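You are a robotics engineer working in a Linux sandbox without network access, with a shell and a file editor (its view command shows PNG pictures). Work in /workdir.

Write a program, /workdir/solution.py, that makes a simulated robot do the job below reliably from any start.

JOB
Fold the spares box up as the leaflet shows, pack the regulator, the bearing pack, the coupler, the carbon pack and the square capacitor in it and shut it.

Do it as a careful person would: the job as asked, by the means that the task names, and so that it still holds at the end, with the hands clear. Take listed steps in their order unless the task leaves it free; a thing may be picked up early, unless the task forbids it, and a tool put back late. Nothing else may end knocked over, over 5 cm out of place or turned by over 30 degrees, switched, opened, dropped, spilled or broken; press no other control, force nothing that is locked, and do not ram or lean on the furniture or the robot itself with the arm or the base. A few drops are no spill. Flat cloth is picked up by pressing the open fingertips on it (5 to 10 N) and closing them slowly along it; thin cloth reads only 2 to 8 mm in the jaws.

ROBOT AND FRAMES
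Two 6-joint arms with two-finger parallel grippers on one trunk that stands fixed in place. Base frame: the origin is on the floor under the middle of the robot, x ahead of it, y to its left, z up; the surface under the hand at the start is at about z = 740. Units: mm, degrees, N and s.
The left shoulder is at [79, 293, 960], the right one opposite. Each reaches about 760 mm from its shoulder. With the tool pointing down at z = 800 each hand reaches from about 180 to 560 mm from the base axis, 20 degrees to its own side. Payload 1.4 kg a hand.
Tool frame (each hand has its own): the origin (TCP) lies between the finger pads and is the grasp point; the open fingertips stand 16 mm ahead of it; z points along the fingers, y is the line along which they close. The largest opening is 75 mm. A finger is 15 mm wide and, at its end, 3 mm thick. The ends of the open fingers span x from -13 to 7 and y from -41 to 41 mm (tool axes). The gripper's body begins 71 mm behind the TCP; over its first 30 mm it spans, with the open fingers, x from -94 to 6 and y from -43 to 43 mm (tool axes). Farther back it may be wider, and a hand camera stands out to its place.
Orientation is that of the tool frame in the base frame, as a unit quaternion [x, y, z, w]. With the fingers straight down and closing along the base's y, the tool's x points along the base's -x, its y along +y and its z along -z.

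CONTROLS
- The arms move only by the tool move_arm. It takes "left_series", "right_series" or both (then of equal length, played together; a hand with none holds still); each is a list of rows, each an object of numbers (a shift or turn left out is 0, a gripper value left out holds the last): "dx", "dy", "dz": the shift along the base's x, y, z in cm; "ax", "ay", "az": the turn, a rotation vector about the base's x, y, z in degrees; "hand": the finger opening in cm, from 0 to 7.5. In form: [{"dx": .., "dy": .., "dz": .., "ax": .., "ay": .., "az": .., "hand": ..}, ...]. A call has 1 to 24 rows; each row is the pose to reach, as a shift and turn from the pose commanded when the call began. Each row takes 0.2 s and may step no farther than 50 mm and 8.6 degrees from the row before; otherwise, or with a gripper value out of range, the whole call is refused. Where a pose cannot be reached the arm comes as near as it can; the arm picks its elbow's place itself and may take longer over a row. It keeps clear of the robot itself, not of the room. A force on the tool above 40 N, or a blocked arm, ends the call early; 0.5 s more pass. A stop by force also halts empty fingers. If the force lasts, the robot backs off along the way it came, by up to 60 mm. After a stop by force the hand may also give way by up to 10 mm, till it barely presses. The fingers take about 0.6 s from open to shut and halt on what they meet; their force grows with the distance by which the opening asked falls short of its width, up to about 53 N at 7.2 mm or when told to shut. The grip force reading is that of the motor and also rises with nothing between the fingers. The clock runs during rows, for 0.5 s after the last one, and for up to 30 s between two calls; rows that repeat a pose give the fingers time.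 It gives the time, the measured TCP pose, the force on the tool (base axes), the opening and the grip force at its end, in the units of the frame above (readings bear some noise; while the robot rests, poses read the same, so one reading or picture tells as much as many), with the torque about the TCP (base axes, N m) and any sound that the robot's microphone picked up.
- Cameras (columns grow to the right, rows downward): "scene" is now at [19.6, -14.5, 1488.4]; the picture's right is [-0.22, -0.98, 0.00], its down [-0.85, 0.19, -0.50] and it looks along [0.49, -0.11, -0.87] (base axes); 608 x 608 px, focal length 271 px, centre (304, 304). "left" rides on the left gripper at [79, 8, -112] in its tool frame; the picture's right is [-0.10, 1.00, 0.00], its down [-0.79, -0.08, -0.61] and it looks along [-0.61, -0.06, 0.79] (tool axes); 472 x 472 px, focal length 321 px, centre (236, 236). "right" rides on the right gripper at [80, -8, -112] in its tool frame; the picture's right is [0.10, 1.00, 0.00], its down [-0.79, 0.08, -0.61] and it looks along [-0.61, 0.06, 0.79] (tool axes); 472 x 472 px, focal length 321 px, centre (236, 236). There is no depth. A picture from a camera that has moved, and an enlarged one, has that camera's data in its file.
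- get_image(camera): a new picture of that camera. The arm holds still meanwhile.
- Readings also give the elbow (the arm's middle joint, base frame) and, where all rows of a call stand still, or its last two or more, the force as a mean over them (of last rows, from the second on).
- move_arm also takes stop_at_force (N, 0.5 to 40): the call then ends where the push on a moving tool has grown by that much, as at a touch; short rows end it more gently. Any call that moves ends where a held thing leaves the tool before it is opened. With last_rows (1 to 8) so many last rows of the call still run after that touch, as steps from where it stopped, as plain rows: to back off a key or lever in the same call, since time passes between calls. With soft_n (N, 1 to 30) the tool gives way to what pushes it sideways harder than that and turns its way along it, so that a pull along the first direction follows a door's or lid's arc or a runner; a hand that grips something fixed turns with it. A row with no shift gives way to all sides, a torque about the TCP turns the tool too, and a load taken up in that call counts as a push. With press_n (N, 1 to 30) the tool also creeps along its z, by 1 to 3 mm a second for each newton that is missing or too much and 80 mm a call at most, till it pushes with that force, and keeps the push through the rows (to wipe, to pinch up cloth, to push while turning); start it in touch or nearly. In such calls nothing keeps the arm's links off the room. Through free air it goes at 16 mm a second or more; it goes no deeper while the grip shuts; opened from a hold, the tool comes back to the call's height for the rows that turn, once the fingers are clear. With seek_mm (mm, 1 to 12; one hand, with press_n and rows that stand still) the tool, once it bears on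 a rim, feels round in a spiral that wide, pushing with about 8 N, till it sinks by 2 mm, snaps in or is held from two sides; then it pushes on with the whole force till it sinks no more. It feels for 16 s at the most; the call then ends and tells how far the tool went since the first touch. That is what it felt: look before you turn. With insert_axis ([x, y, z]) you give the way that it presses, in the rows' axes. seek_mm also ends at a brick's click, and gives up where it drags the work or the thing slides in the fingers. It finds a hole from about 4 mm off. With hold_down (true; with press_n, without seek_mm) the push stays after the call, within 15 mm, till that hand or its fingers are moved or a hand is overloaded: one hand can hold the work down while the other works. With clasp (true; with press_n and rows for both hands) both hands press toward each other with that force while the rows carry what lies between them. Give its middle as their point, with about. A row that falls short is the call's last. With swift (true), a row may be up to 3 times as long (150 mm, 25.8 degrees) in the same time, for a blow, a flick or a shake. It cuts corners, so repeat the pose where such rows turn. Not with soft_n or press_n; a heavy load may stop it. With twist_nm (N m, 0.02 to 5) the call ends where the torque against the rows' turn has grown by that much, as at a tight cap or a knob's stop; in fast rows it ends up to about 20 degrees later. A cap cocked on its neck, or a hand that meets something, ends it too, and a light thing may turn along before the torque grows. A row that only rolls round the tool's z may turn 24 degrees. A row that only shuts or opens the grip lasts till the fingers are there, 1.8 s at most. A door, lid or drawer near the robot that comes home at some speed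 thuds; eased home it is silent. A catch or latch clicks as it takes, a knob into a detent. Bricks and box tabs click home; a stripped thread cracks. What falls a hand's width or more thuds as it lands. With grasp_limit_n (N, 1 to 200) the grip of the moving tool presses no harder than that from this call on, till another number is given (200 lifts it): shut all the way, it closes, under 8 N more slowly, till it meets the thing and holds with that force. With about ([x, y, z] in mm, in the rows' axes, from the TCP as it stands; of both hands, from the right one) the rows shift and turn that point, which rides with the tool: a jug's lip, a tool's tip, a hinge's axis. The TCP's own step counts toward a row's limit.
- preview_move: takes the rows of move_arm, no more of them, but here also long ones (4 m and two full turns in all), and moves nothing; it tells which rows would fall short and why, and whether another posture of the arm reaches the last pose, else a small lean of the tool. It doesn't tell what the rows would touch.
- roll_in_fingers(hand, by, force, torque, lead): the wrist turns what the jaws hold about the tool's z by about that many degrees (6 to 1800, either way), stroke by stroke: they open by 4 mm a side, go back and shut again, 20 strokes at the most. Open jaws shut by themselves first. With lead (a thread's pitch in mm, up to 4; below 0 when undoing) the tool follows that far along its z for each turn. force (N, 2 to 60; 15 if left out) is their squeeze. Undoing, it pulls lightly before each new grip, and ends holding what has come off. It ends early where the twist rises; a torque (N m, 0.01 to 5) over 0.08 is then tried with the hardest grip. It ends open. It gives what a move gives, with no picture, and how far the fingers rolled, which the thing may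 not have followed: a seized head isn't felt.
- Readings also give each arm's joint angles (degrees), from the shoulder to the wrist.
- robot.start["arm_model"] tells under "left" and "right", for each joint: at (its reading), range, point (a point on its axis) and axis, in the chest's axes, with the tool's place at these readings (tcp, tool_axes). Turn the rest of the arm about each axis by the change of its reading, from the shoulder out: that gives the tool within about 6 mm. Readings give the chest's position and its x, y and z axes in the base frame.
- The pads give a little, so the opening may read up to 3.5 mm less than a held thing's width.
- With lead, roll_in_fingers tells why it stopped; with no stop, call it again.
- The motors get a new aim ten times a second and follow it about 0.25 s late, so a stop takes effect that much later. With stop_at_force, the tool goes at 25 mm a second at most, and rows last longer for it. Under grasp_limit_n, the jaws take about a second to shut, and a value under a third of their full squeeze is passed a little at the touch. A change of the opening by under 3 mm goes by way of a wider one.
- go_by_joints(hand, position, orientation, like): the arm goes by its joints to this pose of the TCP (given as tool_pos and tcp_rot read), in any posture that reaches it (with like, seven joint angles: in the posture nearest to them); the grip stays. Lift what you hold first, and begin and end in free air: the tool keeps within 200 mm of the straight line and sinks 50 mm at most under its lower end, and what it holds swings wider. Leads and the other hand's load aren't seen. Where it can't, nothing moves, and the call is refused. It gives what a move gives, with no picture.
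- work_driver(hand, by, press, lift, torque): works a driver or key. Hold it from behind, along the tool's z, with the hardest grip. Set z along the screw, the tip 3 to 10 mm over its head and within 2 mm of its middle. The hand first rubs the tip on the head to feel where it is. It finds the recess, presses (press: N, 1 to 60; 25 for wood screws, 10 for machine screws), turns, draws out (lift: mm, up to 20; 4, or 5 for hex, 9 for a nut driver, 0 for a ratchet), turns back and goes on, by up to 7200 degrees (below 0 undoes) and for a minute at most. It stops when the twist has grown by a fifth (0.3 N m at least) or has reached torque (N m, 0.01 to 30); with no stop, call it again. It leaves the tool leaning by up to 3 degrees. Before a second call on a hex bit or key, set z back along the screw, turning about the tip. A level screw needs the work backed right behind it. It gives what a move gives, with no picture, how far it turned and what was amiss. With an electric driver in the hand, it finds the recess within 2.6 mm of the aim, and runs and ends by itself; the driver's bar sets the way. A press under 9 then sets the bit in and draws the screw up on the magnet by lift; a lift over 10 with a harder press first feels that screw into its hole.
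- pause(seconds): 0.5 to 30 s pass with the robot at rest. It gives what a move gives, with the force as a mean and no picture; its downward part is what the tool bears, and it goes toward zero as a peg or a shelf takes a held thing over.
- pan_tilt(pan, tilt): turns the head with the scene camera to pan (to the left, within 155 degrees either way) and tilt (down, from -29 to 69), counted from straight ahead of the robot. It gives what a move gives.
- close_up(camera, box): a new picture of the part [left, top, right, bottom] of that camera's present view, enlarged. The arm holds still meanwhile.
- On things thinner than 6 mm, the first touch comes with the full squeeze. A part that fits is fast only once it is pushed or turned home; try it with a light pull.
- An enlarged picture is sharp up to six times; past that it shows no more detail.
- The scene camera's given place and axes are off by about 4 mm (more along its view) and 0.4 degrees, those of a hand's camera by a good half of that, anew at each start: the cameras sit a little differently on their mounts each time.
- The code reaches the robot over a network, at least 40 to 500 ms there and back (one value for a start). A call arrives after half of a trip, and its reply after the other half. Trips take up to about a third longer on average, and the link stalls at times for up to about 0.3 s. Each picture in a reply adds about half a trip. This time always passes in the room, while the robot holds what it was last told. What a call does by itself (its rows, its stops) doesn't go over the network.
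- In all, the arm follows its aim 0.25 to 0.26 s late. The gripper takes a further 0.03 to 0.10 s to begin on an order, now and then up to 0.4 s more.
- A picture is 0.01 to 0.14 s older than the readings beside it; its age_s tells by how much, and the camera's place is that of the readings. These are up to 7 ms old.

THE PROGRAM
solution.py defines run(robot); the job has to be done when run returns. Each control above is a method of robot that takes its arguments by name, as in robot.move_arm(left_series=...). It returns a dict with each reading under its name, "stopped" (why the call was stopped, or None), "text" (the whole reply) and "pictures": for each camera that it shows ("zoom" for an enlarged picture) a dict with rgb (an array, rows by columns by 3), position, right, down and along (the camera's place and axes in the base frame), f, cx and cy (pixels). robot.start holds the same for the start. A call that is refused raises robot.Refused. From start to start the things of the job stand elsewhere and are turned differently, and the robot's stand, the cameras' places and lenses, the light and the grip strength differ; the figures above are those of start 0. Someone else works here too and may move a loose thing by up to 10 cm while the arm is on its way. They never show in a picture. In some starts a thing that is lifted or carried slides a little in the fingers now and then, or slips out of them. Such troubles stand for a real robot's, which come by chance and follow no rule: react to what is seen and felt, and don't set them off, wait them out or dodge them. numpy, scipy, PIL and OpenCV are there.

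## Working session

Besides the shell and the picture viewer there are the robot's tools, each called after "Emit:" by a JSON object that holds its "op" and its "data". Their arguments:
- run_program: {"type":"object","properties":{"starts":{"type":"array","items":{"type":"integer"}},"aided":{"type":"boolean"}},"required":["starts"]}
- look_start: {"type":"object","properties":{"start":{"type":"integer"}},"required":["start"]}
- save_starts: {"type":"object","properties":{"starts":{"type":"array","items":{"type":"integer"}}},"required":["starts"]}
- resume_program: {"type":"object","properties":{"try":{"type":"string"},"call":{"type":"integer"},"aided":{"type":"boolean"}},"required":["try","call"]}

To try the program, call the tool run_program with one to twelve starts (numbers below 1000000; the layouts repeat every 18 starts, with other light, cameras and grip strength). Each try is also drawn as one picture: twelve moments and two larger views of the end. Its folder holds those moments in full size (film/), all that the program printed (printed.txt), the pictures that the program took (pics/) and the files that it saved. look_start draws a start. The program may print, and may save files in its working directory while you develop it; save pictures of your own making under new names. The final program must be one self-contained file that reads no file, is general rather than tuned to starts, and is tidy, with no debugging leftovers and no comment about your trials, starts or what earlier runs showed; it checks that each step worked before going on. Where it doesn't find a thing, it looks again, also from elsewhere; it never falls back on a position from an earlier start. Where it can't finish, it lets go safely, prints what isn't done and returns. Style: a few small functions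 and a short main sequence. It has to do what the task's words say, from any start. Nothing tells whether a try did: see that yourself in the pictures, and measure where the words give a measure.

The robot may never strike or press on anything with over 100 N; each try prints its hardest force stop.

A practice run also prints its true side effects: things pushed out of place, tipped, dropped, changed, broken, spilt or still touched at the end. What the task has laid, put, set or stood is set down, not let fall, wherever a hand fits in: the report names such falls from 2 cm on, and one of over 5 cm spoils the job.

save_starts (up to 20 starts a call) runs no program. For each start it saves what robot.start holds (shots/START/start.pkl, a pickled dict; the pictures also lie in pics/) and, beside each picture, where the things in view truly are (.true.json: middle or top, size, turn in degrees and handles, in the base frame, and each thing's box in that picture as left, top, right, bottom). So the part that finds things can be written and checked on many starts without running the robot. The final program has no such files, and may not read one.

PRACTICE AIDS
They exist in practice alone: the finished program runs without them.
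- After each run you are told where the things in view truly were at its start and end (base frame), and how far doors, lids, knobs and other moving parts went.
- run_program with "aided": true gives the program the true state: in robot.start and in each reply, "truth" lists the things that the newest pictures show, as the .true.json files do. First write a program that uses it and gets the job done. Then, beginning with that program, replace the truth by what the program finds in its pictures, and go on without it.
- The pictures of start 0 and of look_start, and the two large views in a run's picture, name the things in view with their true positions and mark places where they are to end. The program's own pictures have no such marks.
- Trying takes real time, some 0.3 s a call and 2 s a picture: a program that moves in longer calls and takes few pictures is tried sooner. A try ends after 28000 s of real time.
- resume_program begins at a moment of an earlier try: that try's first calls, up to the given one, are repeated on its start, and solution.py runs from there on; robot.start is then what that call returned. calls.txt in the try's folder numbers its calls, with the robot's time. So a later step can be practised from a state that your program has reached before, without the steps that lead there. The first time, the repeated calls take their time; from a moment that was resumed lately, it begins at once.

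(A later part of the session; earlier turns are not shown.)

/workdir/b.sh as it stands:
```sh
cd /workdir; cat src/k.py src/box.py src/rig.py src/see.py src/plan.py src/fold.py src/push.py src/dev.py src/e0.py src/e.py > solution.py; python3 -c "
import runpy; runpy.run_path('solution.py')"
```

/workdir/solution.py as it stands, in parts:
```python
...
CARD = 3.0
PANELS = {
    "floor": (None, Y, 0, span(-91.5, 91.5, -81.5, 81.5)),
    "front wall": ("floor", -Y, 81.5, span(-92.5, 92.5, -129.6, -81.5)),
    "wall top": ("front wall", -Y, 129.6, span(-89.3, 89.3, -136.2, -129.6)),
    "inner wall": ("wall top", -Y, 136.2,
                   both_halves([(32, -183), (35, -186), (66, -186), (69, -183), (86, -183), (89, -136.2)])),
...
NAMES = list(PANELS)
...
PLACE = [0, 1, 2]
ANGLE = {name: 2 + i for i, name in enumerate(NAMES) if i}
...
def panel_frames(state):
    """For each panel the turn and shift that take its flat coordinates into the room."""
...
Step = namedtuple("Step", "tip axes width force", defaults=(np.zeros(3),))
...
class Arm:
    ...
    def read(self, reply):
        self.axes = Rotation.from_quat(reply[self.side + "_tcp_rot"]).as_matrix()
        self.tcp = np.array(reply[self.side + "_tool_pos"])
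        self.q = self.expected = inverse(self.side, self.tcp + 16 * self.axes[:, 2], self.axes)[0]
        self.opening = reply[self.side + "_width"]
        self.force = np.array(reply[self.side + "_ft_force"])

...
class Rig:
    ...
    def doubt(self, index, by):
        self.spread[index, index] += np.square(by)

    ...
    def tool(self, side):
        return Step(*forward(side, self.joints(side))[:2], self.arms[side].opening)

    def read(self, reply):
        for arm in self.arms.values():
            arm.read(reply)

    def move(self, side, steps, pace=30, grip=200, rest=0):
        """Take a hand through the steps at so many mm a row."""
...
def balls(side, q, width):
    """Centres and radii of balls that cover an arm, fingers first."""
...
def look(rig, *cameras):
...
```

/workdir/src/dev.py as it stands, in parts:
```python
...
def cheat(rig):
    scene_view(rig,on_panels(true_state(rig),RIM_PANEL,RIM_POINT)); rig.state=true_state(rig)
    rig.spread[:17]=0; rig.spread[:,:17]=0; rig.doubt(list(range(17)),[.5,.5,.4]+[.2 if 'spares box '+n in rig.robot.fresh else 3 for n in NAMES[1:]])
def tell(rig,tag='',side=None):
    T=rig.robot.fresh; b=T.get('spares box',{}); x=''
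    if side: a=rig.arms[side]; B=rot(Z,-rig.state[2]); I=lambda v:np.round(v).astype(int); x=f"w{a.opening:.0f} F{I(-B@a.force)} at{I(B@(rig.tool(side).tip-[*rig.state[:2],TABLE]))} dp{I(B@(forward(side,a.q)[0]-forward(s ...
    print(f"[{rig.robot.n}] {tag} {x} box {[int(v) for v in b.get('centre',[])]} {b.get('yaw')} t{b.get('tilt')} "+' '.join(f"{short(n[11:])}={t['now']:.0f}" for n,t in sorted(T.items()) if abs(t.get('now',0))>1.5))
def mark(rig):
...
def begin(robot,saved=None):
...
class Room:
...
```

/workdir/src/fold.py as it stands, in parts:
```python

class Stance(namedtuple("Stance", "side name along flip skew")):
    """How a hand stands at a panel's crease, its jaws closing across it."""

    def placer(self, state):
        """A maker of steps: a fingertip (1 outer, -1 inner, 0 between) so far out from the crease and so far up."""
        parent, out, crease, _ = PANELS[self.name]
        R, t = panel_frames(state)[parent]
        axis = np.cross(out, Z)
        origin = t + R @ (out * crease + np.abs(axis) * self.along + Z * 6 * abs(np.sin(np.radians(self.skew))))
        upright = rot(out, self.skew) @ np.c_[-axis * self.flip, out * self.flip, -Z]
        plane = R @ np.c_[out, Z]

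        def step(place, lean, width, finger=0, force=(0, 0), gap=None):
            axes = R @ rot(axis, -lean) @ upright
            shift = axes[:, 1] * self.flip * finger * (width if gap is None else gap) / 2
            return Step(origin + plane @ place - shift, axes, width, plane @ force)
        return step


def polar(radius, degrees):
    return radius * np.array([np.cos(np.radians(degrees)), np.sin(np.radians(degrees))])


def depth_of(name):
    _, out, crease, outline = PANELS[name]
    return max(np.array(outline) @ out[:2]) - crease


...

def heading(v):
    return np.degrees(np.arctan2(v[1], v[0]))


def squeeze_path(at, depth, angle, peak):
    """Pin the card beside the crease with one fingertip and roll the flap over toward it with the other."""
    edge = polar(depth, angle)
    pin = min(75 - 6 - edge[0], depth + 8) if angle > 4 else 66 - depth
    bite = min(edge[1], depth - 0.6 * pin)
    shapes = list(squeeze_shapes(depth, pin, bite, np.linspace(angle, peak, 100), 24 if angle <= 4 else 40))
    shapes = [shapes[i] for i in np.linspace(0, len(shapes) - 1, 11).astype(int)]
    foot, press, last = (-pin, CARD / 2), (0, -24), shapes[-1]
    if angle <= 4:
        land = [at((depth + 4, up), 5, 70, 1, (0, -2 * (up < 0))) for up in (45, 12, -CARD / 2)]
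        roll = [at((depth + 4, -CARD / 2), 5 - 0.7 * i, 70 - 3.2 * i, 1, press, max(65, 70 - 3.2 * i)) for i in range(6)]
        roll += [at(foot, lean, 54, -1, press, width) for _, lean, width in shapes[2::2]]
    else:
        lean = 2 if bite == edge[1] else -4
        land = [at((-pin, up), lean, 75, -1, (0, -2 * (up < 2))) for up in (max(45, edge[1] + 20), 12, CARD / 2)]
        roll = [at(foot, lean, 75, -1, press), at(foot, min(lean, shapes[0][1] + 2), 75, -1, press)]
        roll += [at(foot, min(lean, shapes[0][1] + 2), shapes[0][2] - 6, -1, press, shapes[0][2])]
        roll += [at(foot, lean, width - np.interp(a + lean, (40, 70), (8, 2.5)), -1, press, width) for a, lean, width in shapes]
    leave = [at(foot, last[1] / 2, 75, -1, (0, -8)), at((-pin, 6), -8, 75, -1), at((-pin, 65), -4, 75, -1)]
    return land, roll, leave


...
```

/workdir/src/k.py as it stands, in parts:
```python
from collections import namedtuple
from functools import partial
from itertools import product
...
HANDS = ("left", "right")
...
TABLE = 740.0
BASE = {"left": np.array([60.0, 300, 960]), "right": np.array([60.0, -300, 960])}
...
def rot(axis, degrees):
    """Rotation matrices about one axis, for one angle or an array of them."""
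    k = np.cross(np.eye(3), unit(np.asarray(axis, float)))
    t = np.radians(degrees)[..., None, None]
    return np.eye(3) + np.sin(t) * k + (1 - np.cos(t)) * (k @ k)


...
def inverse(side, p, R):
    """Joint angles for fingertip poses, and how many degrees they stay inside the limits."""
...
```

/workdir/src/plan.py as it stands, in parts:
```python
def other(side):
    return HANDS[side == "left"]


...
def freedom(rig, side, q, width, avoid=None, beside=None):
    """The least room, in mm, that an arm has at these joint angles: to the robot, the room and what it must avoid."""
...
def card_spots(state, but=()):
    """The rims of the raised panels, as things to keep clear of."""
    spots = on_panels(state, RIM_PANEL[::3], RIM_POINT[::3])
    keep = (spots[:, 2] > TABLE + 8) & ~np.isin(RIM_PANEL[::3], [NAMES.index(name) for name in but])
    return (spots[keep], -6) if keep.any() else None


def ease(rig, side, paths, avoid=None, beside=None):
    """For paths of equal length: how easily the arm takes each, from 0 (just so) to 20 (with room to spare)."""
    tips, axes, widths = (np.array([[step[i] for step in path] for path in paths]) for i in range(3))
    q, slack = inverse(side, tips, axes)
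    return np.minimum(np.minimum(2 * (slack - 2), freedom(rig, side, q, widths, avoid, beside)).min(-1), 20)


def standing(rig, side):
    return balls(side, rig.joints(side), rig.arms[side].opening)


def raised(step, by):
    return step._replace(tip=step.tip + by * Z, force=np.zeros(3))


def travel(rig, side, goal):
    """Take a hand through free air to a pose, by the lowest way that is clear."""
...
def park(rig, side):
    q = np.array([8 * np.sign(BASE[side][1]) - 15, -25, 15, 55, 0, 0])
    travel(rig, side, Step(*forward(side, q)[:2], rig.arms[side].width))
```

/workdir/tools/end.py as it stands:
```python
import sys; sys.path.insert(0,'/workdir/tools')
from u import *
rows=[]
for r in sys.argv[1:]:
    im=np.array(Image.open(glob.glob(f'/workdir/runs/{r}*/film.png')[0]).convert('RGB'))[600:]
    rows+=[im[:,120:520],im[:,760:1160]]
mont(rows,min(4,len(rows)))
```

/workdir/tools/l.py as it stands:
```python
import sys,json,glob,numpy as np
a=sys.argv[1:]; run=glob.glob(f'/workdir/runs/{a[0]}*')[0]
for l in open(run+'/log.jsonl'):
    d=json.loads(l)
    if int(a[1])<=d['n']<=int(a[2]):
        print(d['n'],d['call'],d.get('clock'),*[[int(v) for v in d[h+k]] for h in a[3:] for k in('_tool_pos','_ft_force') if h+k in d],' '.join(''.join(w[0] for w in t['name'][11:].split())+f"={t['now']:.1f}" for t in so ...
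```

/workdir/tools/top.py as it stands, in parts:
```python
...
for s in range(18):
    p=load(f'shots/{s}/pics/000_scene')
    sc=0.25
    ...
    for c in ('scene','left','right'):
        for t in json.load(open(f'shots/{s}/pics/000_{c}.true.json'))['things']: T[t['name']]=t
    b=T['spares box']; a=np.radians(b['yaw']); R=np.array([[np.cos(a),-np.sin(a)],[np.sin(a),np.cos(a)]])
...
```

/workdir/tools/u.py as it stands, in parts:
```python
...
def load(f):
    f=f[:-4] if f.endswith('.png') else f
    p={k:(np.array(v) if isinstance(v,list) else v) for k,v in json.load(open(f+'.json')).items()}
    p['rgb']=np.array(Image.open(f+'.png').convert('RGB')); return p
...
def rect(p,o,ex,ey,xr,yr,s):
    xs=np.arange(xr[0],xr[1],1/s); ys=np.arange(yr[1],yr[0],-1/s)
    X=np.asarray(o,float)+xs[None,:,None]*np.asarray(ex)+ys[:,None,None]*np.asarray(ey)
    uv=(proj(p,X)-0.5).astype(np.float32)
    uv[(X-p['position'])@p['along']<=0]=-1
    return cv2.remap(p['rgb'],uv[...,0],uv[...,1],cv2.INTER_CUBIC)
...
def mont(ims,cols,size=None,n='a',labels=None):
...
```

Emit:
{"op": "resume_program", "data": {"try": "020_start12", "call": 59, "aided": true}}

```text
start 12: the program ran to its end; ended at 312 s after 36 calls; force stops 0; side effects: none; picture: runs/026_start12/film.png
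truly, at the start (base frame, mm): spares box middle [421.0, -156.0, 741.0], turned 153.0 degrees; regulator middle [669.0, -109.0, 756.0], turned -48.0 degrees; spares box inside top [420.0, -157.0, 743.0], turned 153.0 degrees; bearing pack middle [592.0, 174.0, 749.0], turned 11.0 degrees; coupler middle [712.0, -67.0, 750.0], turned 134.0 degrees; carbon pack middle [556.0, 54.0, 750.0], turned 9.0 degrees; square capacitor middle [629.0, 18.0, 757.0], turned -178.0 degrees; spares box back wall middle [373.0, -250.0, 741.0], turned to -0.0 degrees (shut 90.0, open 0.0); spares box left back ear middle [476.0, -302.0, 741.0], turned to 0.0 degrees (shut 90.0, open 0.0); spares box lid middle [327.0, -339.0, 741.0], turned to 0.0 degrees (shut 90.0, open 0.0); spares box right back ear middle [270.0, -197.0, 741.0], turned to 0.0 degrees (shut 90.0, open 0.0); spares box left side middle [524.0, -209.0, 741.0], turned to 0.0 degrees (shut 90.0, open 0.0); spares box right side middle [318.0, -103.0, 741.0], turned to 0.0 degrees (shut 90.0, open 0.0); spares box left lid wing middle [419.0, -390.0, 741.0], turned to 0.0 degrees (shut 90.0, open 0.0); spares box right lid wing middle [232.0, -294.0, 741.0], turned to 0.0 degrees (shut 90.0, open 0.0); spares box front wall middle [469.0, -62.0, 741.0], turned to -0.0 degrees (shut 90.0, open 0.0)
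truly, at the end (base frame, mm): spares box middle [399.0, -160.0, 741.0], turned 149.0 degrees; regulator middle [669.0, -109.0, 756.0], turned -48.0 degrees; spares box inside top [398.0, -161.0, 743.0], turned 149.0 degrees; bearing pack middle [592.0, 174.0, 749.0], turned 11.0 degrees; coupler middle [712.0, -67.0, 750.0], turned 134.0 degrees; carbon pack middle [556.0, 54.0, 750.0], turned 9.0 degrees; square capacitor middle [629.0, 18.0, 757.0], turned -178.0 degrees; spares box right front ear middle [379.0, -47.0, 775.0], turned to 73.1 degrees (shut 90.0, open 0.0); spares box left front ear middle [532.0, -115.0, 766.0], turned to 5.8 degrees (shut 90.0, open 0.0); spares box right side middle [312.0, -108.0, 764.0], turned to 67.1 degrees (shut 90.0, open 0.0); spares box front wall middle [453.0, -69.0, 742.0], turned to 0.1 degrees (shut 90.0, open 0.0); spares box inner wall middle [481.0, -23.0, 742.0], turned to 0.8 degrees (shut 90.0, open 0.0); spares box wall top middle [467.0, -46.0, 742.0], turned to -0.4 degrees (shut 90.0, open 0.0); spares box right back ear middle [287.0, -195.0, 773.0], turned to 69.9 degrees (shut 90.0, open 0.0); spares box left side middle [479.0, -208.0, 766.0], turned to 84.2 degrees (shut 90.0, open 0.0); spares box back wall middle [344.0, -251.0, 741.0], turned to 0.0 degrees (shut 90.0, open 0.0)
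truly, parts that move: spares box back wall turns from 90 (shut) to 0 (open) degrees: -0 at the start, -0 to 0.9 on the way, 0 at the end; spares box left back ear turns from 90 (shut) to 0 (open) degrees: 0 at the start, 0 to 1 on the way, 1 at the end; spares box lid turns from 90 (shut) to 0 (open) degrees: 0 at the start, -0.1 to 0 on the way, -0 at the end; spares box right back ear turns from 90 (shut) to 0 (open) degrees: 0 at the start, 0 to 132.5 on the way, 69.9 at the end; spares box left side turns from 90 (shut) to 0 (open) degrees: 0 at the start, 0 to 104.9 on the way, 84.2 at the end; spares box right side turns from 90 (shut) to 0 (open) degrees: 0 at the start, 0 to 85.7 on the way, 67.1 at the end; spares box left lid wing turns from 90 (shut) to 0 (open) degrees: 0 at the start, 0 to 0.1 on the way, 0.1 at the end; spares box right lid wing turns from 90 (shut) to 0 (open) degrees: 0 at the start, 0 to 0.1 on the way, 0.1 at the end
left [18. 20.] {'side': 'left', 'name': 'right front ear', 'peak': 128, 'roll': 100, 'follow': 0, 'lean': 0} [  0.  55. 743.] [  0.   0. -10.]
[67] right front ear w0 F[-9  0 -3] at[  85 -130   14] dp[-1 -3  1] box [410, -149, 741] 153.0 t0 ls=84 rfe=13 rs=86
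[68] right front ear w0 F[11 -2  2] at[ 56 -54  14] dp[1 4 1] box [410, -149, 741] 153.0 t0 ls=84 rfe=138 rs=81
[71]      box [410, -149, 742] 154.0 t0 ls=84 rfe=74 rs=79
right [15.  6.] {'side': 'right', 'name': 'right back ear', 'peak': 128, 'roll': -100, 'follow': 0, 'lean': 0} [  0. -50. 743.] [ 2.8 -3.  -9.1]
[79] right back ear w0 F[4 5 4] at[ 79 128  14] dp[-2  0  1] box [410, -149, 741] 154.0 t0 rbe=18 rfe=74 rs=86
[80] right back ear w0 F[-4 -7 -3] at[57 53 14] dp[ 1 -2  1] box [410, -149, 741] 154.0 t0 ls=84 rbe=132 rfe=74 rs=82
[83]      box [411, -150, 741] 153.0 t0 ls=84 rbe=70 rfe=73 rs=81
right [-27. -50.] {'side': 'right', 'name': 'left front ear', 'peak': 128, 'roll': 100, 'follow': 0, 'lean': 24} [ 55. -50. 743.] [ 2.6 -3.1 -9.1]
[91] left front ear w0 F[-3 -3 -2] at[ -95 -117   14] dp[ -2 -10   2] box [411, -150, 741] 153.0 t0 lfe=17 ls=90 rbe=70 rfe=73 rs=59
[93] left front ear w0 F[6 7 0] at[-81 -77  45] dp[-29 -24  32] box [390, -157, 741] 150.0 t0 lfe=17 ls=96 rbe=70 rfe=73 rs=61
the left arm was stopped: : row 7 (row 7: the arm would meet the other arm; short by 14.0 mm and 0.0 degrees)
right_tool_pos:
```

```bash
cd /workdir && cat > tools/top2.py <<'E'
import sys; sys.path.insert(0,'tools')
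from u import *
H=[(0,-182),(87,-182),(89,-130),(93,-130),(94,-138),(128,-138),(138,-118),(140,-78),(140,78),(138,114),(128,134),(88,134),(110,150),(128,180),(128,261),(87,276),(83,283),(72,323),(0,323)]
OUT=np.array(H+[(-x,y) for x,y in H[::-1]],float)
ims=[]; r=2**-.5; U=np.array([r,r,0]); V=np.array([r,-r,0])
for s in range(18):
    p=load(f'shots/{s}/pics/000_scene')
    sc=0.36
    im=rect(p,[0,0,740],-U,V,(-700,550),(100,750),sc)
    P=lambda x,y:(int((700-(x+y)*r)*sc),int((750-(x-y)*r)*sc))
    T={}
    for c in ('scene','left','right'):
        for t in json.load(open(f'shots/{s}/pics/000_{c}.true.json'))['things']: T[t['name']]=t
    b=T['spares box']; a=np.radians(b['yaw']); R=np.array([[np.cos(a),-np.sin(a)],[np.sin(a),np.cos(a)]])
    cv2.polylines(im,[np.array([P(*q) for q in OUT@R.T+b['centre'][:2]])],True,(255,255,0))
    for y in (300,-300): cv2.circle(im,P(60,y),4,(255,0,0),-1)
    for n,t in T.items():
        if 'spares' not in n: cv2.circle(im,P(*t['centre'][:2]),9,(0,255,255),1)
    for u in range(-400,700,200): cv2.putText(im,str(u),(int((700-u)*sc)-10,230),0,.35,(255,255,255))
    ims.append(im)
mont(ims,3,labels=list(range(18)))
E
python3 tools/top2.py
```

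```text
(no output)
```

View /workdir/view/a.png

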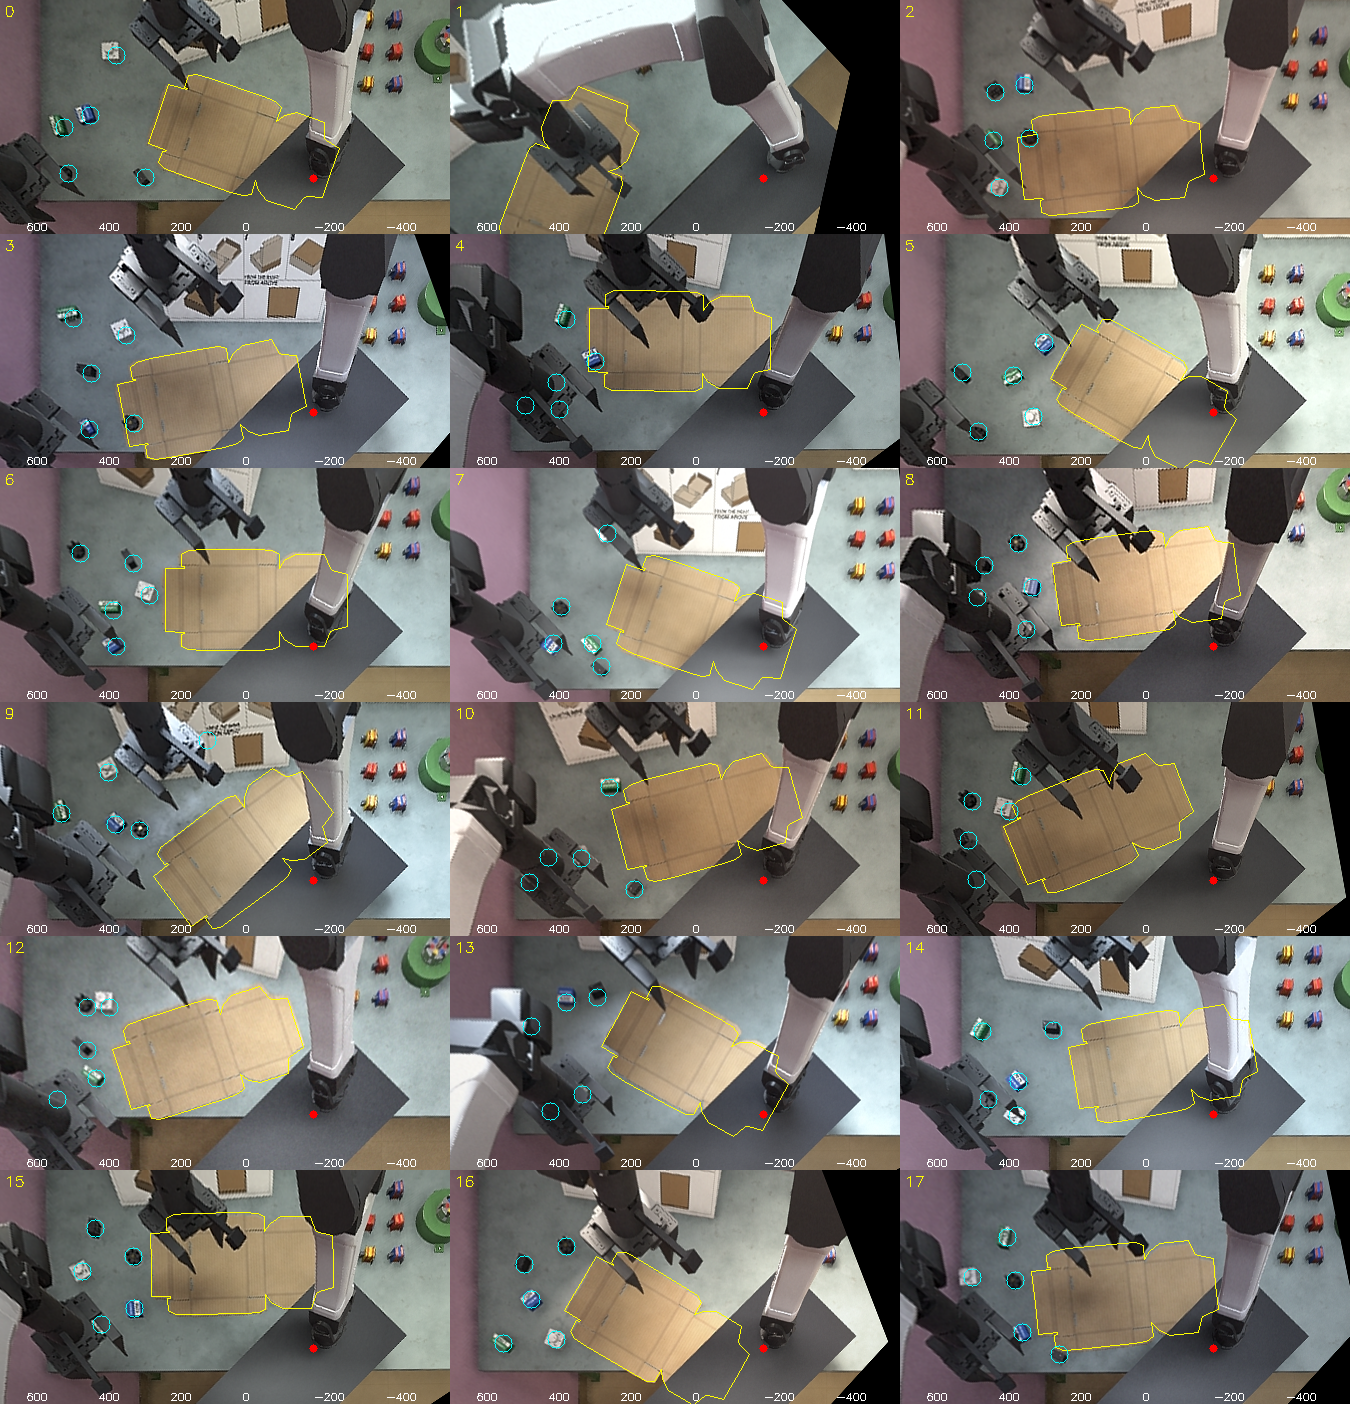

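```bash
cd /workdir && cp src/fold.py src/push.py src/plan.py src/old/ && python3 - <<'E'
s=open('src/plan.py').read()
a=s.index("def ease("); b=s.index("def standing(")
s=s[:a]+'''def postures(side, steps):
    """Joint angles, their slack and the openings along a path, or along many paths at once."""
    tips, axes = (np.stack(np.broadcast_arrays(*(step[i] for step in steps)), -2 - i) for i in (0, 1))
    return *inverse(side, tips, axes), np.array([step.width for step in steps], float)


def ease(rig, side, steps, avoid=None, beside=None):
    """How easily an arm takes a path, from 0 (just so) to 20 (with room to spare)."""
    q, slack, widths = postures(side, steps)
    return np.minimum(np.minimum(2 * (slack - 2), freedom(rig, side, q, widths, avoid, beside)).min(-1), 20)


def swept(side, steps):
    q, _, widths = postures(side, steps)
    centres, radii = balls(side, q, widths)
    return centres.reshape(-1, 3), np.tile(radii, len(steps))


Plan = namedtuple("Plan", "score side path")
DISLIKE = dict(along=0.03, skew=0.4, lean=0.15, sway=0.15, first=0.02, last=0.04, x=0.03, y=0.03)


def plans(rig, maker, choices, touches=(), sides=HANDS, beside=None, state=None):
    """The easiest ways, best first, to take a path: by which hand and with which of the choices."""
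    state = rig.state if state is None else state
    table = np.array(list(product(*choices.values())), float)
    cost = np.abs(table) @ [DISLIKE.get(name, 0) for name in choices]
    found = []
    for side in sides:
        steps = sum(maker(state, side, **dict(zip(choices, table.T))), [])
        scores = ease(rig, side, steps[::2], card_spots(state, touches), beside) - cost
        found += [Plan(scores[i], side, partial(maker, side=side, **dict(zip(choices, table[i]))))
                  for i in np.argsort(-scores)[:5]]
    return sorted(found, key=lambda plan: -plan.score)


'''+s[b:]
open('src/plan.py','w').write(s)

s=open('src/fold.py').read()
a=s.index("class Stance"); b=s.index("def polar")
s=s[:a]+'''def stance(state, name, along, flip, skew):
    """For a hand at a panel's crease, its jaws closing across it, a maker of steps.

    A step puts a fingertip (1 the outer, -1 the inner, 0 between them) so far out from the crease and so far up.
    """
    parent, out, crease, outline = PANELS[name]
    R, t = panel_frames(state)[parent]
    axis = np.cross(out, Z)
    middle = out * crease + axis * (np.array(outline) @ axis[:2])[np.array(outline) @ out[:2] > crease + 40].mean()
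    origin = t + (middle + np.multiply.outer(along, axis) + np.multiply.outer(np.abs(skew), Z / 10)) @ R.T
    upright = rot(out, skew) @ rot(Z, flip) @ np.c_[-axis, out, -Z]
    plane = R @ np.c_[out, Z]

    def step(place, lean, width, finger=0, force=(0, 0), gap=None):
        place = place - polar(finger * (width if gap is None else gap) / 2, -lean)
        return Step(origin + plane @ place, R @ rot(axis, -lean) @ upright, width, plane @ force)
    return step


'''+s[b:]
s=s.replace("def heading(v):\n    return np.degrees(np.arctan2(v[1], v[0]))","def heading(v):\n    return np.degrees(np.arctan2(v[..., 1], v[..., 0]))")
s=s.replace("def squeeze_path(at, depth, angle, peak):","def squeeze_path(state, side, name, depth, angle, peak, **how):").replace("    edge = polar(depth, angle)\n    pin","    at, edge = stance(state, name, **how), polar(depth, angle)\n    pin")
s=s[:s.index("SPOTS =")]+'''STANCES = dict(along=(-50, -25, 0, 25, 50), flip=(0, 180), skew=(0, 6, -6, 13, -13, 20, -20))


def slide_path(state, side, name, place, **how):
    """Pinch a standing wall and slide the box by it to another place."""
    states = np.linspace(state, np.r_[place, state[3:]], 7)
    ats = [stance(between, name, **how) for between in states]
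    out = polar(40, state[ANGLE[name]])[0]
    return ([ats[0]((out, 80), 0, 45), ats[0]((out, 20), 0, 45)], [ats[0]((out / 2, 20), 0, 20)] + [at((0, 20), 0, 0) for at in ats[:1] + ats],
            [ats[-1]((2, 20), 0, 40), ats[-1]((2, 80), 0, 40)])


def slide(rig, name, place):
    _, side, path = plans(rig, partial(slide_path, name=name, place=place), STANCES, [name])[0]
    travel(rig, side, path(rig.state)[0][0])
    look(rig, side)
    land, carry, leave = path(rig.state)
    rig.move(side, land + carry + leave, 12, grip=30)
    rig.state[PLACE] = place
    rig.doubt(PLACE, [6, 6, 3])
'''
s=s.replace("[np.array(outline) @ out[:2] > crease + 40].mean()","[np.array(outline) @ out[:2] > crease + depth_of(name) - 1].mean()")
open('src/fold.py','w').write(s)
E
cat > src/push.py <<'E'


DOWN = np.diag([-1.0, 1, -1])
SHUT_FINGERS = np.array([(x, y * (2.5 + up / 7), -up) for up in np.arange(0, 50, 4.0)
                         for x in (6, -6 - 0.9 * up) for y in (1, -1)])


def leaning(side, point, lean, sway=0):
    """The turn that makes hanging fingers at a point lean away from the shoulder and sway across that."""
    way = heading(point - BASE[side])
    return rot(Z, way) @ rot(Y, -lean) @ rot(X, sway) @ rot(Z, -way)


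def with_angles(state, angles):
    state = state.copy()
    state[[ANGLE[name] for name in angles]] = list(angles.values())
    return state


def hold_path(state, side, x, y, roll, lean, sway):
    """Shut fingers come down on the floor of the box."""
    R, t = panel_frames(state)["floor"]
    spot = t + np.stack([x, y, x * 0 + CARD / 2], -1) @ R.T
    hold = Step(spot, leaning(side, spot, lean, sway) @ rot(Z, heading(spot - BASE[side]) + roll) @ DOWN, 0)
    return [raised(hold, 75), raised(hold, 10), hold],


HOLDS = dict(x=(-50, 0, 50), y=(-40, 0, 40), roll=(-90, -45, 0, 45, 90), lean=(0, 15, 30, 42), sway=(-20, 0, 20))


def plan_with_hold(rig, maker, choices, touches, state=None):
    """The easiest plan for one hand that leaves the other room to hold the box down."""
    state = rig.state if state is None else state
    pairs = []
    for work in plans(rig, maker, choices, touches, state=state)[:6]:
        beside = swept(work.side, sum(work.path(state), [])[::2])
        pairs.append((work, plans(rig, hold_path, HOLDS, (), [other(work.side)], beside, state)[0]))
        if pairs[-1][1].score > min(8, work.score):
            break
    return max(pairs, key=lambda pair: min(plan.score for plan in pair))


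@contextmanager
def held_down(rig, hold):
    above, near, down = hold.path(rig.state)[0]
    park(rig, other(hold.side))
    travel(rig, hold.side, above)
    rig.move(hold.side, [near, down._replace(force=-3 * Z)], 12)
    rig.move(hold.side, [down._replace(tip=rig.tool(hold.side).tip, force=-18 * Z)], 12)
    yield
    rig.move(hold.side, [down, above], 15)


def ear_path(state, side, name, peak, first, last, lean):
    """Shut fingers come down behind an ear and push it round its crease, low down and tips first."""
    _, out, crease, outline = PANELS[name]
    path = []
    for angle in np.linspace(state[ANGLE[name]] - 22, peak, 9):
        R, t = panel_frames(with_angles(state, {name: angle}))[name]
        spot, push = t + R @ (out * (crease + 44) + (103 * np.sign(outline[0][0]), 0, -CARD / 2)), R[:, 2]
        axes = leaning(side, spot, lean) @ rot(Z, heading(-push) + first + (last - first) * max(0, angle) / peak) @ DOWN
        ahead = np.degrees(np.arcsin(axes[..., :2, 2] @ push[:2]))
        axes = rot(np.cross(push, Z), np.maximum(0, np.interp(angle, (35, 90), (14, -25)) - ahead)) @ axes
        corners = SHUT_FINGERS @ np.swapaxes(axes, -1, -2)
        leading = np.where(corners[..., 2] < 34, corners @ R @ (Z - 0.5 * out), -99).argmax(-1)
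        lead = np.einsum("...ij,...j->...i", axes, SHUT_FINGERS[leading])
        force = push * np.interp(angle - state[ANGLE[name]], (0, 15), (0, 1.2))
        path.append(Step((spot - lead) * (1, 1, 0) + (TABLE + 13) * Z, axes, 0, force))
    return [raised(path[0], 60)], path, [raised(step, 0) for step in path[:2:-2]] + [raised(path[3], 60)]


EAR_PUSHES = dict(first=(-80, -40, 0, 40, 80), last=(-120, -80, -40, 0, 40, 80, 120), lean=(0, 12, 24))


def fold_ear(rig, name, peak=128):
    work, hold = plan_with_hold(rig, partial(ear_path, name=name, peak=peak), EAR_PUSHES, (name, PANELS[name][0]))
    show(work, hold)
    with held_down(rig, hold):
        travel(rig, work.side, work.path(rig.state)[0][0])
        look(rig, work.side)
        _, push, leave = work.path(rig.state)
        rig.move(work.side, push, 10, rest=5)
        tell(rig, name, work.side)
        rig.move(work.side, leave, 20)
E
sed -i 's/^from functools import partial/from contextlib import contextmanager\nfrom functools import partial/' src/k.py
cat >> src/dev.py <<'E'
def show(*ps): print(' | '.join(f"{p.side} {p.score:.0f} "+' '.join(f'{k}={v:.0f}' for k,v in p.path.keywords.items() if isinstance(v,float)) for p in ps))
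E
cat > src/e0.py <<'E'

def fold(rig,name,goal,sides=HANDS,wait=10,D=None,along=STANCES['along'],n=6):
    D=D or depth_of(name); ang=lambda:rig.state[ANGLE[name]]+(rig.state[ANGLE['inner wall']] if name=='wall top' else 0)
    family=[m for m in NAMES if name in (m,PANELS[m][0],PANELS.get(PANELS[m][0],[0])[0])]
    for k in range(n):
        if ang()>goal-5: break
        p=plans(rig,partial(squeeze_path,name=name,depth=D,angle=ang(),peak=min(175,(goal+14)/.7)),dict(STANCES,along=along),family,sides)[0]; show(p); _,h,path=p
        travel(rig,h,path(rig.state)[0][0]); look(rig,h)
        land,roll,leave=path(rig.state)
        rig.move(h,land[1:],7)
        shift=(rig.tool(h).tip-land[-1].tip)*[1,1,0]
        rig.move(h,[s._replace(tip=s.tip+shift) for s in roll],12,grip=15 if ang()<20 else 25); tell(rig,f'cmdw {roll[-1].width:.0f}',h)
        if ang()>20: rig.robot.pause(seconds=wait)
        rig.move(h,[s._replace(tip=s.tip+shift) for s in leave],20); cheat(rig); tell(rig,'    ')
E
sh b.sh; cat > /tmp/m.py <<'E'
import runpy,time,types,numpy as np
G=runpy.run_path('solution.py'); globals().update(G)
rig=types.SimpleNamespace(room=Room(900,(900,-35),(900,380)))
t0=time.time()
for yaw in (115,135,155):
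  print('yaw',yaw)
  for v in (300,350,400):
    row=[]
    for u in (30,90,150,210):
        s=np.zeros(35); s[:3]=(u+v)/2**.5,(u-v)/2**.5,yaw; s=with_angles(s,{'left side':83,'right side':83}); rig.state=s; o=[]
        for n in ('right front ear','left front ear','right back ear','left back ear'):
            w,h=plan_with_hold(rig,partial(ear_path,name=n,peak=125),EAR_PUSHES,(n,PANELS[n][0])); o.append(f'{w.side[0]}{w.score:.0f}/{h.score:.0f}')
        row.append(' '.join(o).ljust(34))
    print(v,'|'.join(row))
print(time.time()-t0)
E
python3 /tmp/m.py
```

```text
yaw 115
300 l13/-11 r18/-6 l-56/-4 r-50/7     |l18/14 r20/6 l-57/-6 r-29/14      |l18/15 r20/9 l-58/16 r10/15       |l18/17 r16/11 r-36/-11 r15/14     
350 l15/14 r20/4 l-56/-3 r-34/13      |l17/15 r19/9 l-58/-15 r4/15       |l17/17 r17/8 r-38/12 r15/15       |l17/17 r12/8 r-3/-10 r15/12       
400 l13/17 r18/4 l-59/-36 r-3/13      |l15/19 r18/4 r-47/9 r15/13        |l15/17 r11/6 r-10/-10 r15/13      |l15/17 r-18/2 r-5/5 r15/10        
yaw 135
300 l-38/13 r19/-16 r-59/9 r-23/10    |l-17/14 r20/-6 l-57/-42 r10/9     |l4/15 r15/0 l-57/4 r14/16         |l18/17 r-13/-8 r-38/12 r15/16     
350 l-35/14 r20/-3 r-58/11 r3/10      |l-17/14 r18/0 l-57/-52 r14/14     |l1/17 r-1/-1 r-45/11 r15/15       |l18/17 r-30/-13 r-5/2 r15/15      
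400 r17/-27 r20/1 r-58/10 r14/10      |l-17/17 r12/-0 r-52/10 r15/14     |l-1/17 r-14/-14 r-11/9 r16/6      |l15/17 r-50/-17 r8/6 r15/15       
yaw 155
300 r-48/-49 r19/-20 r-58/8 r8/9      |r-30/-26 r18/-12 l-56/-49 r17/11  |r5/-30 r-2/-8 l-56/-24 r17/11     |l-32/19 r-35/-21 r-44/15 r17/10   
350 r-37/-34 r18/-16 r-56/13 r18/11   |r-1/-40 r18/-5 r-53/17 r17/10     |r17/-32 r-12/-15 r-44/17 r17/11   |l-36/19 r-52/-26 r-24/14 r15/10   
400 r-9/-41 r18/-7 r-54/13 r18/14     |r17/-33 r12/-16 r-55/15 r18/15    |r18/-30 r-21/-30 l-42/-12 r16/10  |r16/-34 r-72/-27 l-20/-2 r10/10   
37.73238825798035
```

```bash
cd /workdir && python3 - <<'E'
s=open('src/push.py').read()
s=s.replace("peak, first, last, lean):","peak, first, last, lean, sway):").replace("leaning(side, spot, lean) @ rot(Z, heading(-push)","leaning(side, spot, lean, sway) @ rot(Z, heading(-push)")
s=s.replace("EAR_PUSHES = dict(first=(-80, -40, 0, 40, 80), last=(-120, -80, -40, 0, 40, 80, 120), lean=(0, 12, 24))","EAR_PUSHES = dict(first=(-80, -30, 30, 80), last=(-110, -55, 0, 55, 110), lean=(-28, -14, 0, 12, 24), sway=(-22, 0, 22))")
s=s.replace("y=(-40, 0, 40), roll=(-90, -45, 0, 45, 90)","y=(-110, -50, 0, 55, 150), roll=(-80, 0, 80)")
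open('src/push.py','w').write(s)
E
sh b.sh; sed -i 's/(115,135,155)/(100,120,140)/; s/(30,90,150,210)/(60,110,160,210)/' /tmp/m.py; python3 /tmp/m.py
```

```text
yaw 100
300 l15/8 r17/6 l-58/-1 r-45/13       |l17/13 r17/12 r-48/-23 r-23/13    |l17/14 r19/14 r-25/-26 r-15/13    |l17/16 r18/13 r-8/-23 r-17/13     
350 l15/14 r19/11 r-45/-22 r-19/11    |l15/14 r19/15 r-26/-28 r5/11      |l15/16 r18/13 r-8/-18 r7/12       |l15/16 r16/11 r13/-24 r0/12       
400 l-0/18 r19/12 r-23/-25 r4/4       |l0/18 r18/8 r-5/-16 r12/9         |l-3/18 r14/16 r8/-20 r13/12       |l-12/16 r12/15 r13/-29 r10/12     
yaw 120
300 l15/16 r17/-0 l-57/-40 r-14/13    |l18/14 r17/10 l-56/-5 r11/13      |l18/15 r16/16 r-44/-11 r15/15     |l18/16 r12/14 r-17/-5 r15/15      
350 l14/14 r17/8 l-56/-39 r11/13      |l17/15 r16/16 r-47/-5 r15/13      |l17/16 r14/15 r-15/-3 r15/13      |l17/16 r8/12 r11/7 r15/14         
400 l12/16 r19/1 r-47/-11 r15/11      |l15/16 r16/14 r-11/-12 r15/11     |l15/16 r10/14 r10/6 r15/11        |l15/16 r-6/12 r12/11 r15/11       
yaw 140
300 l-17/17 r19/-3 l-57/-56 r12/17    |l2/20 r17/3 l-56/-38 r14/17       |l14/18 r14/10 l-55/-23 r15/17     |l15/18 r3/12 r-39/12 r15/17       
350 l-19/18 r19/-0 l-57/-44 r17/15    |l-3/20 r16/11 r-55/10 r15/15      |l12/18 r12/10 r-39/10 r15/15      |l15/18 r-15/-6 r-10/10 r15/15     
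400 l-21/20 r17/6 r-57/12 r17/15      |l-7/20 r12/9 r-40/5 r17/14        |l6/18 r-7/-3 r-22/9 r15/14        |l12/18 r-45/-7 l-6/9 r15/14       
43.58499622344971
```

```bash
cd /workdir
cat > src/e.py <<'E'

def run(robot):
    rig=begin(robot,('026',82)); rig.room=Room(625,(615,-35),(690,380))
    try:
        cheat(rig); park(rig,'left')
        slide(rig,'left side',(375,-140,118)); cheat(rig); tell(rig,'slid')
        for n in ('left front ear','left back ear'):
            fold_ear(rig,n); cheat(rig); tell(rig,'   ')
        park(rig,'left')
        slide(rig,'left side',(330,-170,125)); cheat(rig); tell(rig,'slid')
        fold(rig,'wall top',60,('right',),wait=1,D=53.4,along=(-15,0,15),n=4)
    except Trouble as e: print(e)
E
sh b.sh
```

```text
(no output)
```

Emit:
{"op": "resume_program", "data": {"try": "026_start12", "call": 82, "aided": true}}

```text
start 12: the program ran to its end; ended at 436 s after 60 calls; force stops 0; side effects: none; picture: runs/027_start12/film.png
truly, at the start (base frame, mm): spares box middle [421.0, -156.0, 741.0], turned 153.0 degrees; regulator middle [669.0, -109.0, 756.0], turned -48.0 degrees; spares box inside top [420.0, -157.0, 743.0], turned 153.0 degrees; bearing pack middle [592.0, 174.0, 749.0], turned 11.0 degrees; coupler middle [712.0, -67.0, 750.0], turned 134.0 degrees; carbon pack middle [556.0, 54.0, 750.0], turned 9.0 degrees; square capacitor middle [629.0, 18.0, 757.0], turned -178.0 degrees; spares box back wall middle [373.0, -250.0, 741.0], turned to -0.0 degrees (shut 90.0, open 0.0); spares box left back ear middle [476.0, -302.0, 741.0], turned to 0.0 degrees (shut 90.0, open 0.0); spares box lid middle [327.0, -339.0, 741.0], turned to 0.0 degrees (shut 90.0, open 0.0); spares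 box right back ear middle [270.0, -197.0, 741.0], turned to 0.0 degrees (shut 90.0, open 0.0); spares box left side middle [524.0, -209.0, 741.0], turned to 0.0 degrees (shut 90.0, open 0.0); spares box right side middle [318.0, -103.0, 741.0], turned to 0.0 degrees (shut 90.0, open 0.0); spares box left lid wing middle [419.0, -390.0, 741.0], turned to 0.0 degrees (shut 90.0, open 0.0); spares box right lid wing middle [232.0, -294.0, 741.0], turned to 0.0 degrees (shut 90.0, open 0.0); spares box front wall middle [469.0, -62.0, 741.0], turned to -0.0 degrees (shut 90.0, open 0.0)
truly, at the end (base frame, mm): spares box middle [333.0, -165.0, 742.0], turned 125.0 degrees; regulator middle [669.0, -109.0, 756.0], turned -48.0 degrees; spares box inside top [332.0, -166.0, 743.0], turned 125.0 degrees; bearing pack middle [592.0, 174.0, 749.0], turned 11.0 degrees; coupler middle [712.0, -67.0, 750.0], turned 134.0 degrees; carbon pack middle [556.0, 54.0, 750.0], turned 9.0 degrees; square capacitor middle [629.0, 18.0, 757.0], turned -178.0 degrees; spares box inner wall middle [464.0, -73.0, 742.0], turned to -0.3 degrees (shut 90.0, open 0.0); spares box wall top middle [442.0, -88.0, 742.0], turned to 0.8 degrees (shut 90.0, open 0.0); spares box front wall middle [420.0, -104.0, 742.0], turned to -0.0 degrees (shut 90.0, open 0.0); spares box left front ear middle [442.0, -169.0, 768.0], turned to 73.3 degrees (shut 90.0, open 0.0); spares box right front ear middle [365.0, -61.0, 769.0], turned to 73.3 degrees (shut 90.0, open 0.0); spares box left side middle [388.0, -242.0, 766.0], turned to 84.5 degrees (shut 90.0, open 0.0); spares box right side middle [279.0, -89.0, 766.0], turned to 83.3 degrees (shut 90.0, open 0.0); spares box left back ear middle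 [302.0, -272.0, 768.0], turned to 69.1 degrees (shut 90.0, open 0.0); spares box right back ear middle [222.0, -160.0, 768.0], turned to 69.7 degrees (shut 90.0, open 0.0)
truly, parts that move: spares box back wall turns from 90 (shut) to 0 (open) degrees: -0 at the start, -0.4 to 0.1 on the way, 0 at the end; spares box left back ear turns from 90 (shut) to 0 (open) degrees: 0 at the start, 0 to 130.1 on the way, 69.1 at the end; spares box lid turns from 90 (shut) to 0 (open) degrees: 0 at the start, -0.1 to 0.3 on the way, 0 at the end; spares box right back ear turns from 90 (shut) to 0 (open) degrees: 0 at the start, 0 to 132.5 on the way, 69.7 at the end; spares box left side turns from 90 (shut) to 0 (open) degrees: 0 at the start, 0 to 88.3 on the way, 84.5 at the end; spares box right side turns from 90 (shut) to 0 (open) degrees: 0 at the start, 0 to 85.7 on the way, 83.3 at the end; spares box left lid wing turns from 90 (shut) to 0 (open) degrees: 0 at the start, 0 to 0.1 on the way, 0.1 at the end; spares box right lid wing turns from 90 (shut) to 0 (open) degrees: 0 at the start, 0 to 0.1 on the way, 0.1 at the end
[90] slid  box [380, -136, 742] 123.0 t0 ls=84 rbe=70 rfe=73 rs=81
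right 12 first=30 last=0 lean=24 sway=22 | left 10 x=50 y=-110 roll=80 lean=15 sway=0
[98] left front ear w0 F[3 9 3] at[-41 -56   8] dp[-1  8 -5] box [380, -136, 742] 123.0 t0 lfe=137 ls=83 rfe=73 rs=81
[101]      box [381, -137, 742] 123.0 t0 lfe=74 ls=77 rbe=70 rfe=73 rs=81
right 15 first=-30 last=110 lean=0 sway=0 | left 12 x=0 y=-110 roll=0 lean=30 sway=0
[109] left back ear w0 F[-4 -7 -2] at[-29  39  15] dp[ -5 -10   2] box [381, -138, 741] 123.0 t0 lbe=130 lfe=74 ls=86 rbe=70 rfe=73
[112]      box [383, -140, 742] 122.0 t0 lbe=69 lfe=74 ls=83 rfe=73
[118] slid  box [358, -147, 741] 124.0 t0 lbe=69 lfe=73 ls=85 rbe=70 rfe=73 rs=81
right 8 depth=53 angle=0 peak=106 along=0 flip=180 skew=6
[122] cmdw 54 w54 F[-1  8 -8] at[   0 -142   13] dp[ 0  1 -4] box [351, -154, 742] 125.0 t0 lbe=69 lfe=73 ls=85 rbe=70 rfe=80 rs=83
[124]       box [350, -154, 742] 125.0 t0 lbe=69 lfe=73 ls=85 rbe=70 rfe=74 rs=83
right 14 depth=53 angle=0 peak=106 along=0 flip=180 skew=13
[128] cmdw 54 w54 F[ 1  8 -8] at[   0 -141   13] dp[ 0  1 -4] box [345, -158, 741] 125.0 t0 lbe=69 lfe=73 ls=84 rbe=70 rfe=73 rs=83
[130]       box [344, -158, 742] 125.0 t0 lbe=69 lfe=73 ls=84 rbe=70 rfe=73 rs=83
right 14 depth=53 angle=0 peak=106 along=0 flip=180 skew=13
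[134] cmdw 54 w54 F[ 0  7 -7] at[  -1 -142   13] dp[-1  1 -4] box [340, -161, 742] 125.0 t0 lbe=69 lfe=73 ls=84 rbe=70 rfe=73 rs=83
[136]       box [339, -162, 742] 125.0 t0 lbe=69 lfe=73 ls=84 rbe=70 rfe=73 rs=83
right 14 depth=53 angle=0 peak=106 along=0 flip=180 skew=13
[140] cmdw 54 w53 F[ 0  9 -8] at[  -1 -141   12] dp[-2  2 -5] box [334, -165, 741] 125.0 t0 lbe=69 lfe=73 ls=84 rbe=70 rfe=73 rs=83
[142]       box [333, -165, 742] 125.0 t0 lbe=69 lfe=73 ls=84 rbe=70 rfe=73 rs=83
```

```bash
cd /workdir && cat > src/e.py <<'E'

def run(robot):
    rig=begin(robot,('027',141)); rig.room=Room(625,(615,-35),(690,380))
    try:
        cheat(rig); name='wall top'
        for sk in (6,):
            p=plans(rig,partial(squeeze_path,name=name,depth=53.4,angle=0,peak=100),dict(STANCES,along=(-15,0,15),skew=(sk,)),NAMES,['right'])[0]; show(p); _,h,path=p
            travel(rig,h,path(rig.state)[0][0]); look(rig,h)
            land,roll,leave=path(rig.state)
            rig.move(h,land[1:],7); tell(rig,'land',h)
            z=lambda:rig.robot.close_up(camera=h,box=[125,160,375,290])
            z(); shift=(rig.tool(h).tip-land[-1].tip)*[1,1,0]
            for s in roll[:1]+roll[2:3]+roll[4:9]:
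                rig.move(h,[s._replace(tip=s.tip+shift)],12,grip=15); a=rot(Z,-rig.state[2])@rig.tool(h).axes[:,2]
                tell(rig,f'{s.width:.0f} g{rig.robot.last[h+"_gripper_force"]} lean {np.degrees(a[1]):.1f}',h); z()
    except Trouble as e: print(e)
E
python3 - <<'E'
s=open('src/dev.py').read()
s=s.replace("""if abs(t.get('now',0))>1.5))""","""if abs(t.get('now',0)-SEEN.get(n,0))>.9)); SEEN.update({n:t['now'] for n,t in T.items() if abs(t.get('now',0)-SEEN.get(n,0))>.9})""").replace("def tell(","SEEN={}\ndef tell(").replace("[int(v) for v in b.get('centre',[])]} {b.get('yaw')} t{b.get('tilt')}","[int(v) for v in b.get('centre',[])[:2]+[b.get('yaw',0)]]}{' tilt%d'%b['tilt'] if b.get('tilt') else ''}")
open('src/dev.py','w').write(s)
E
sh b.sh
```

```text
(no output)
```

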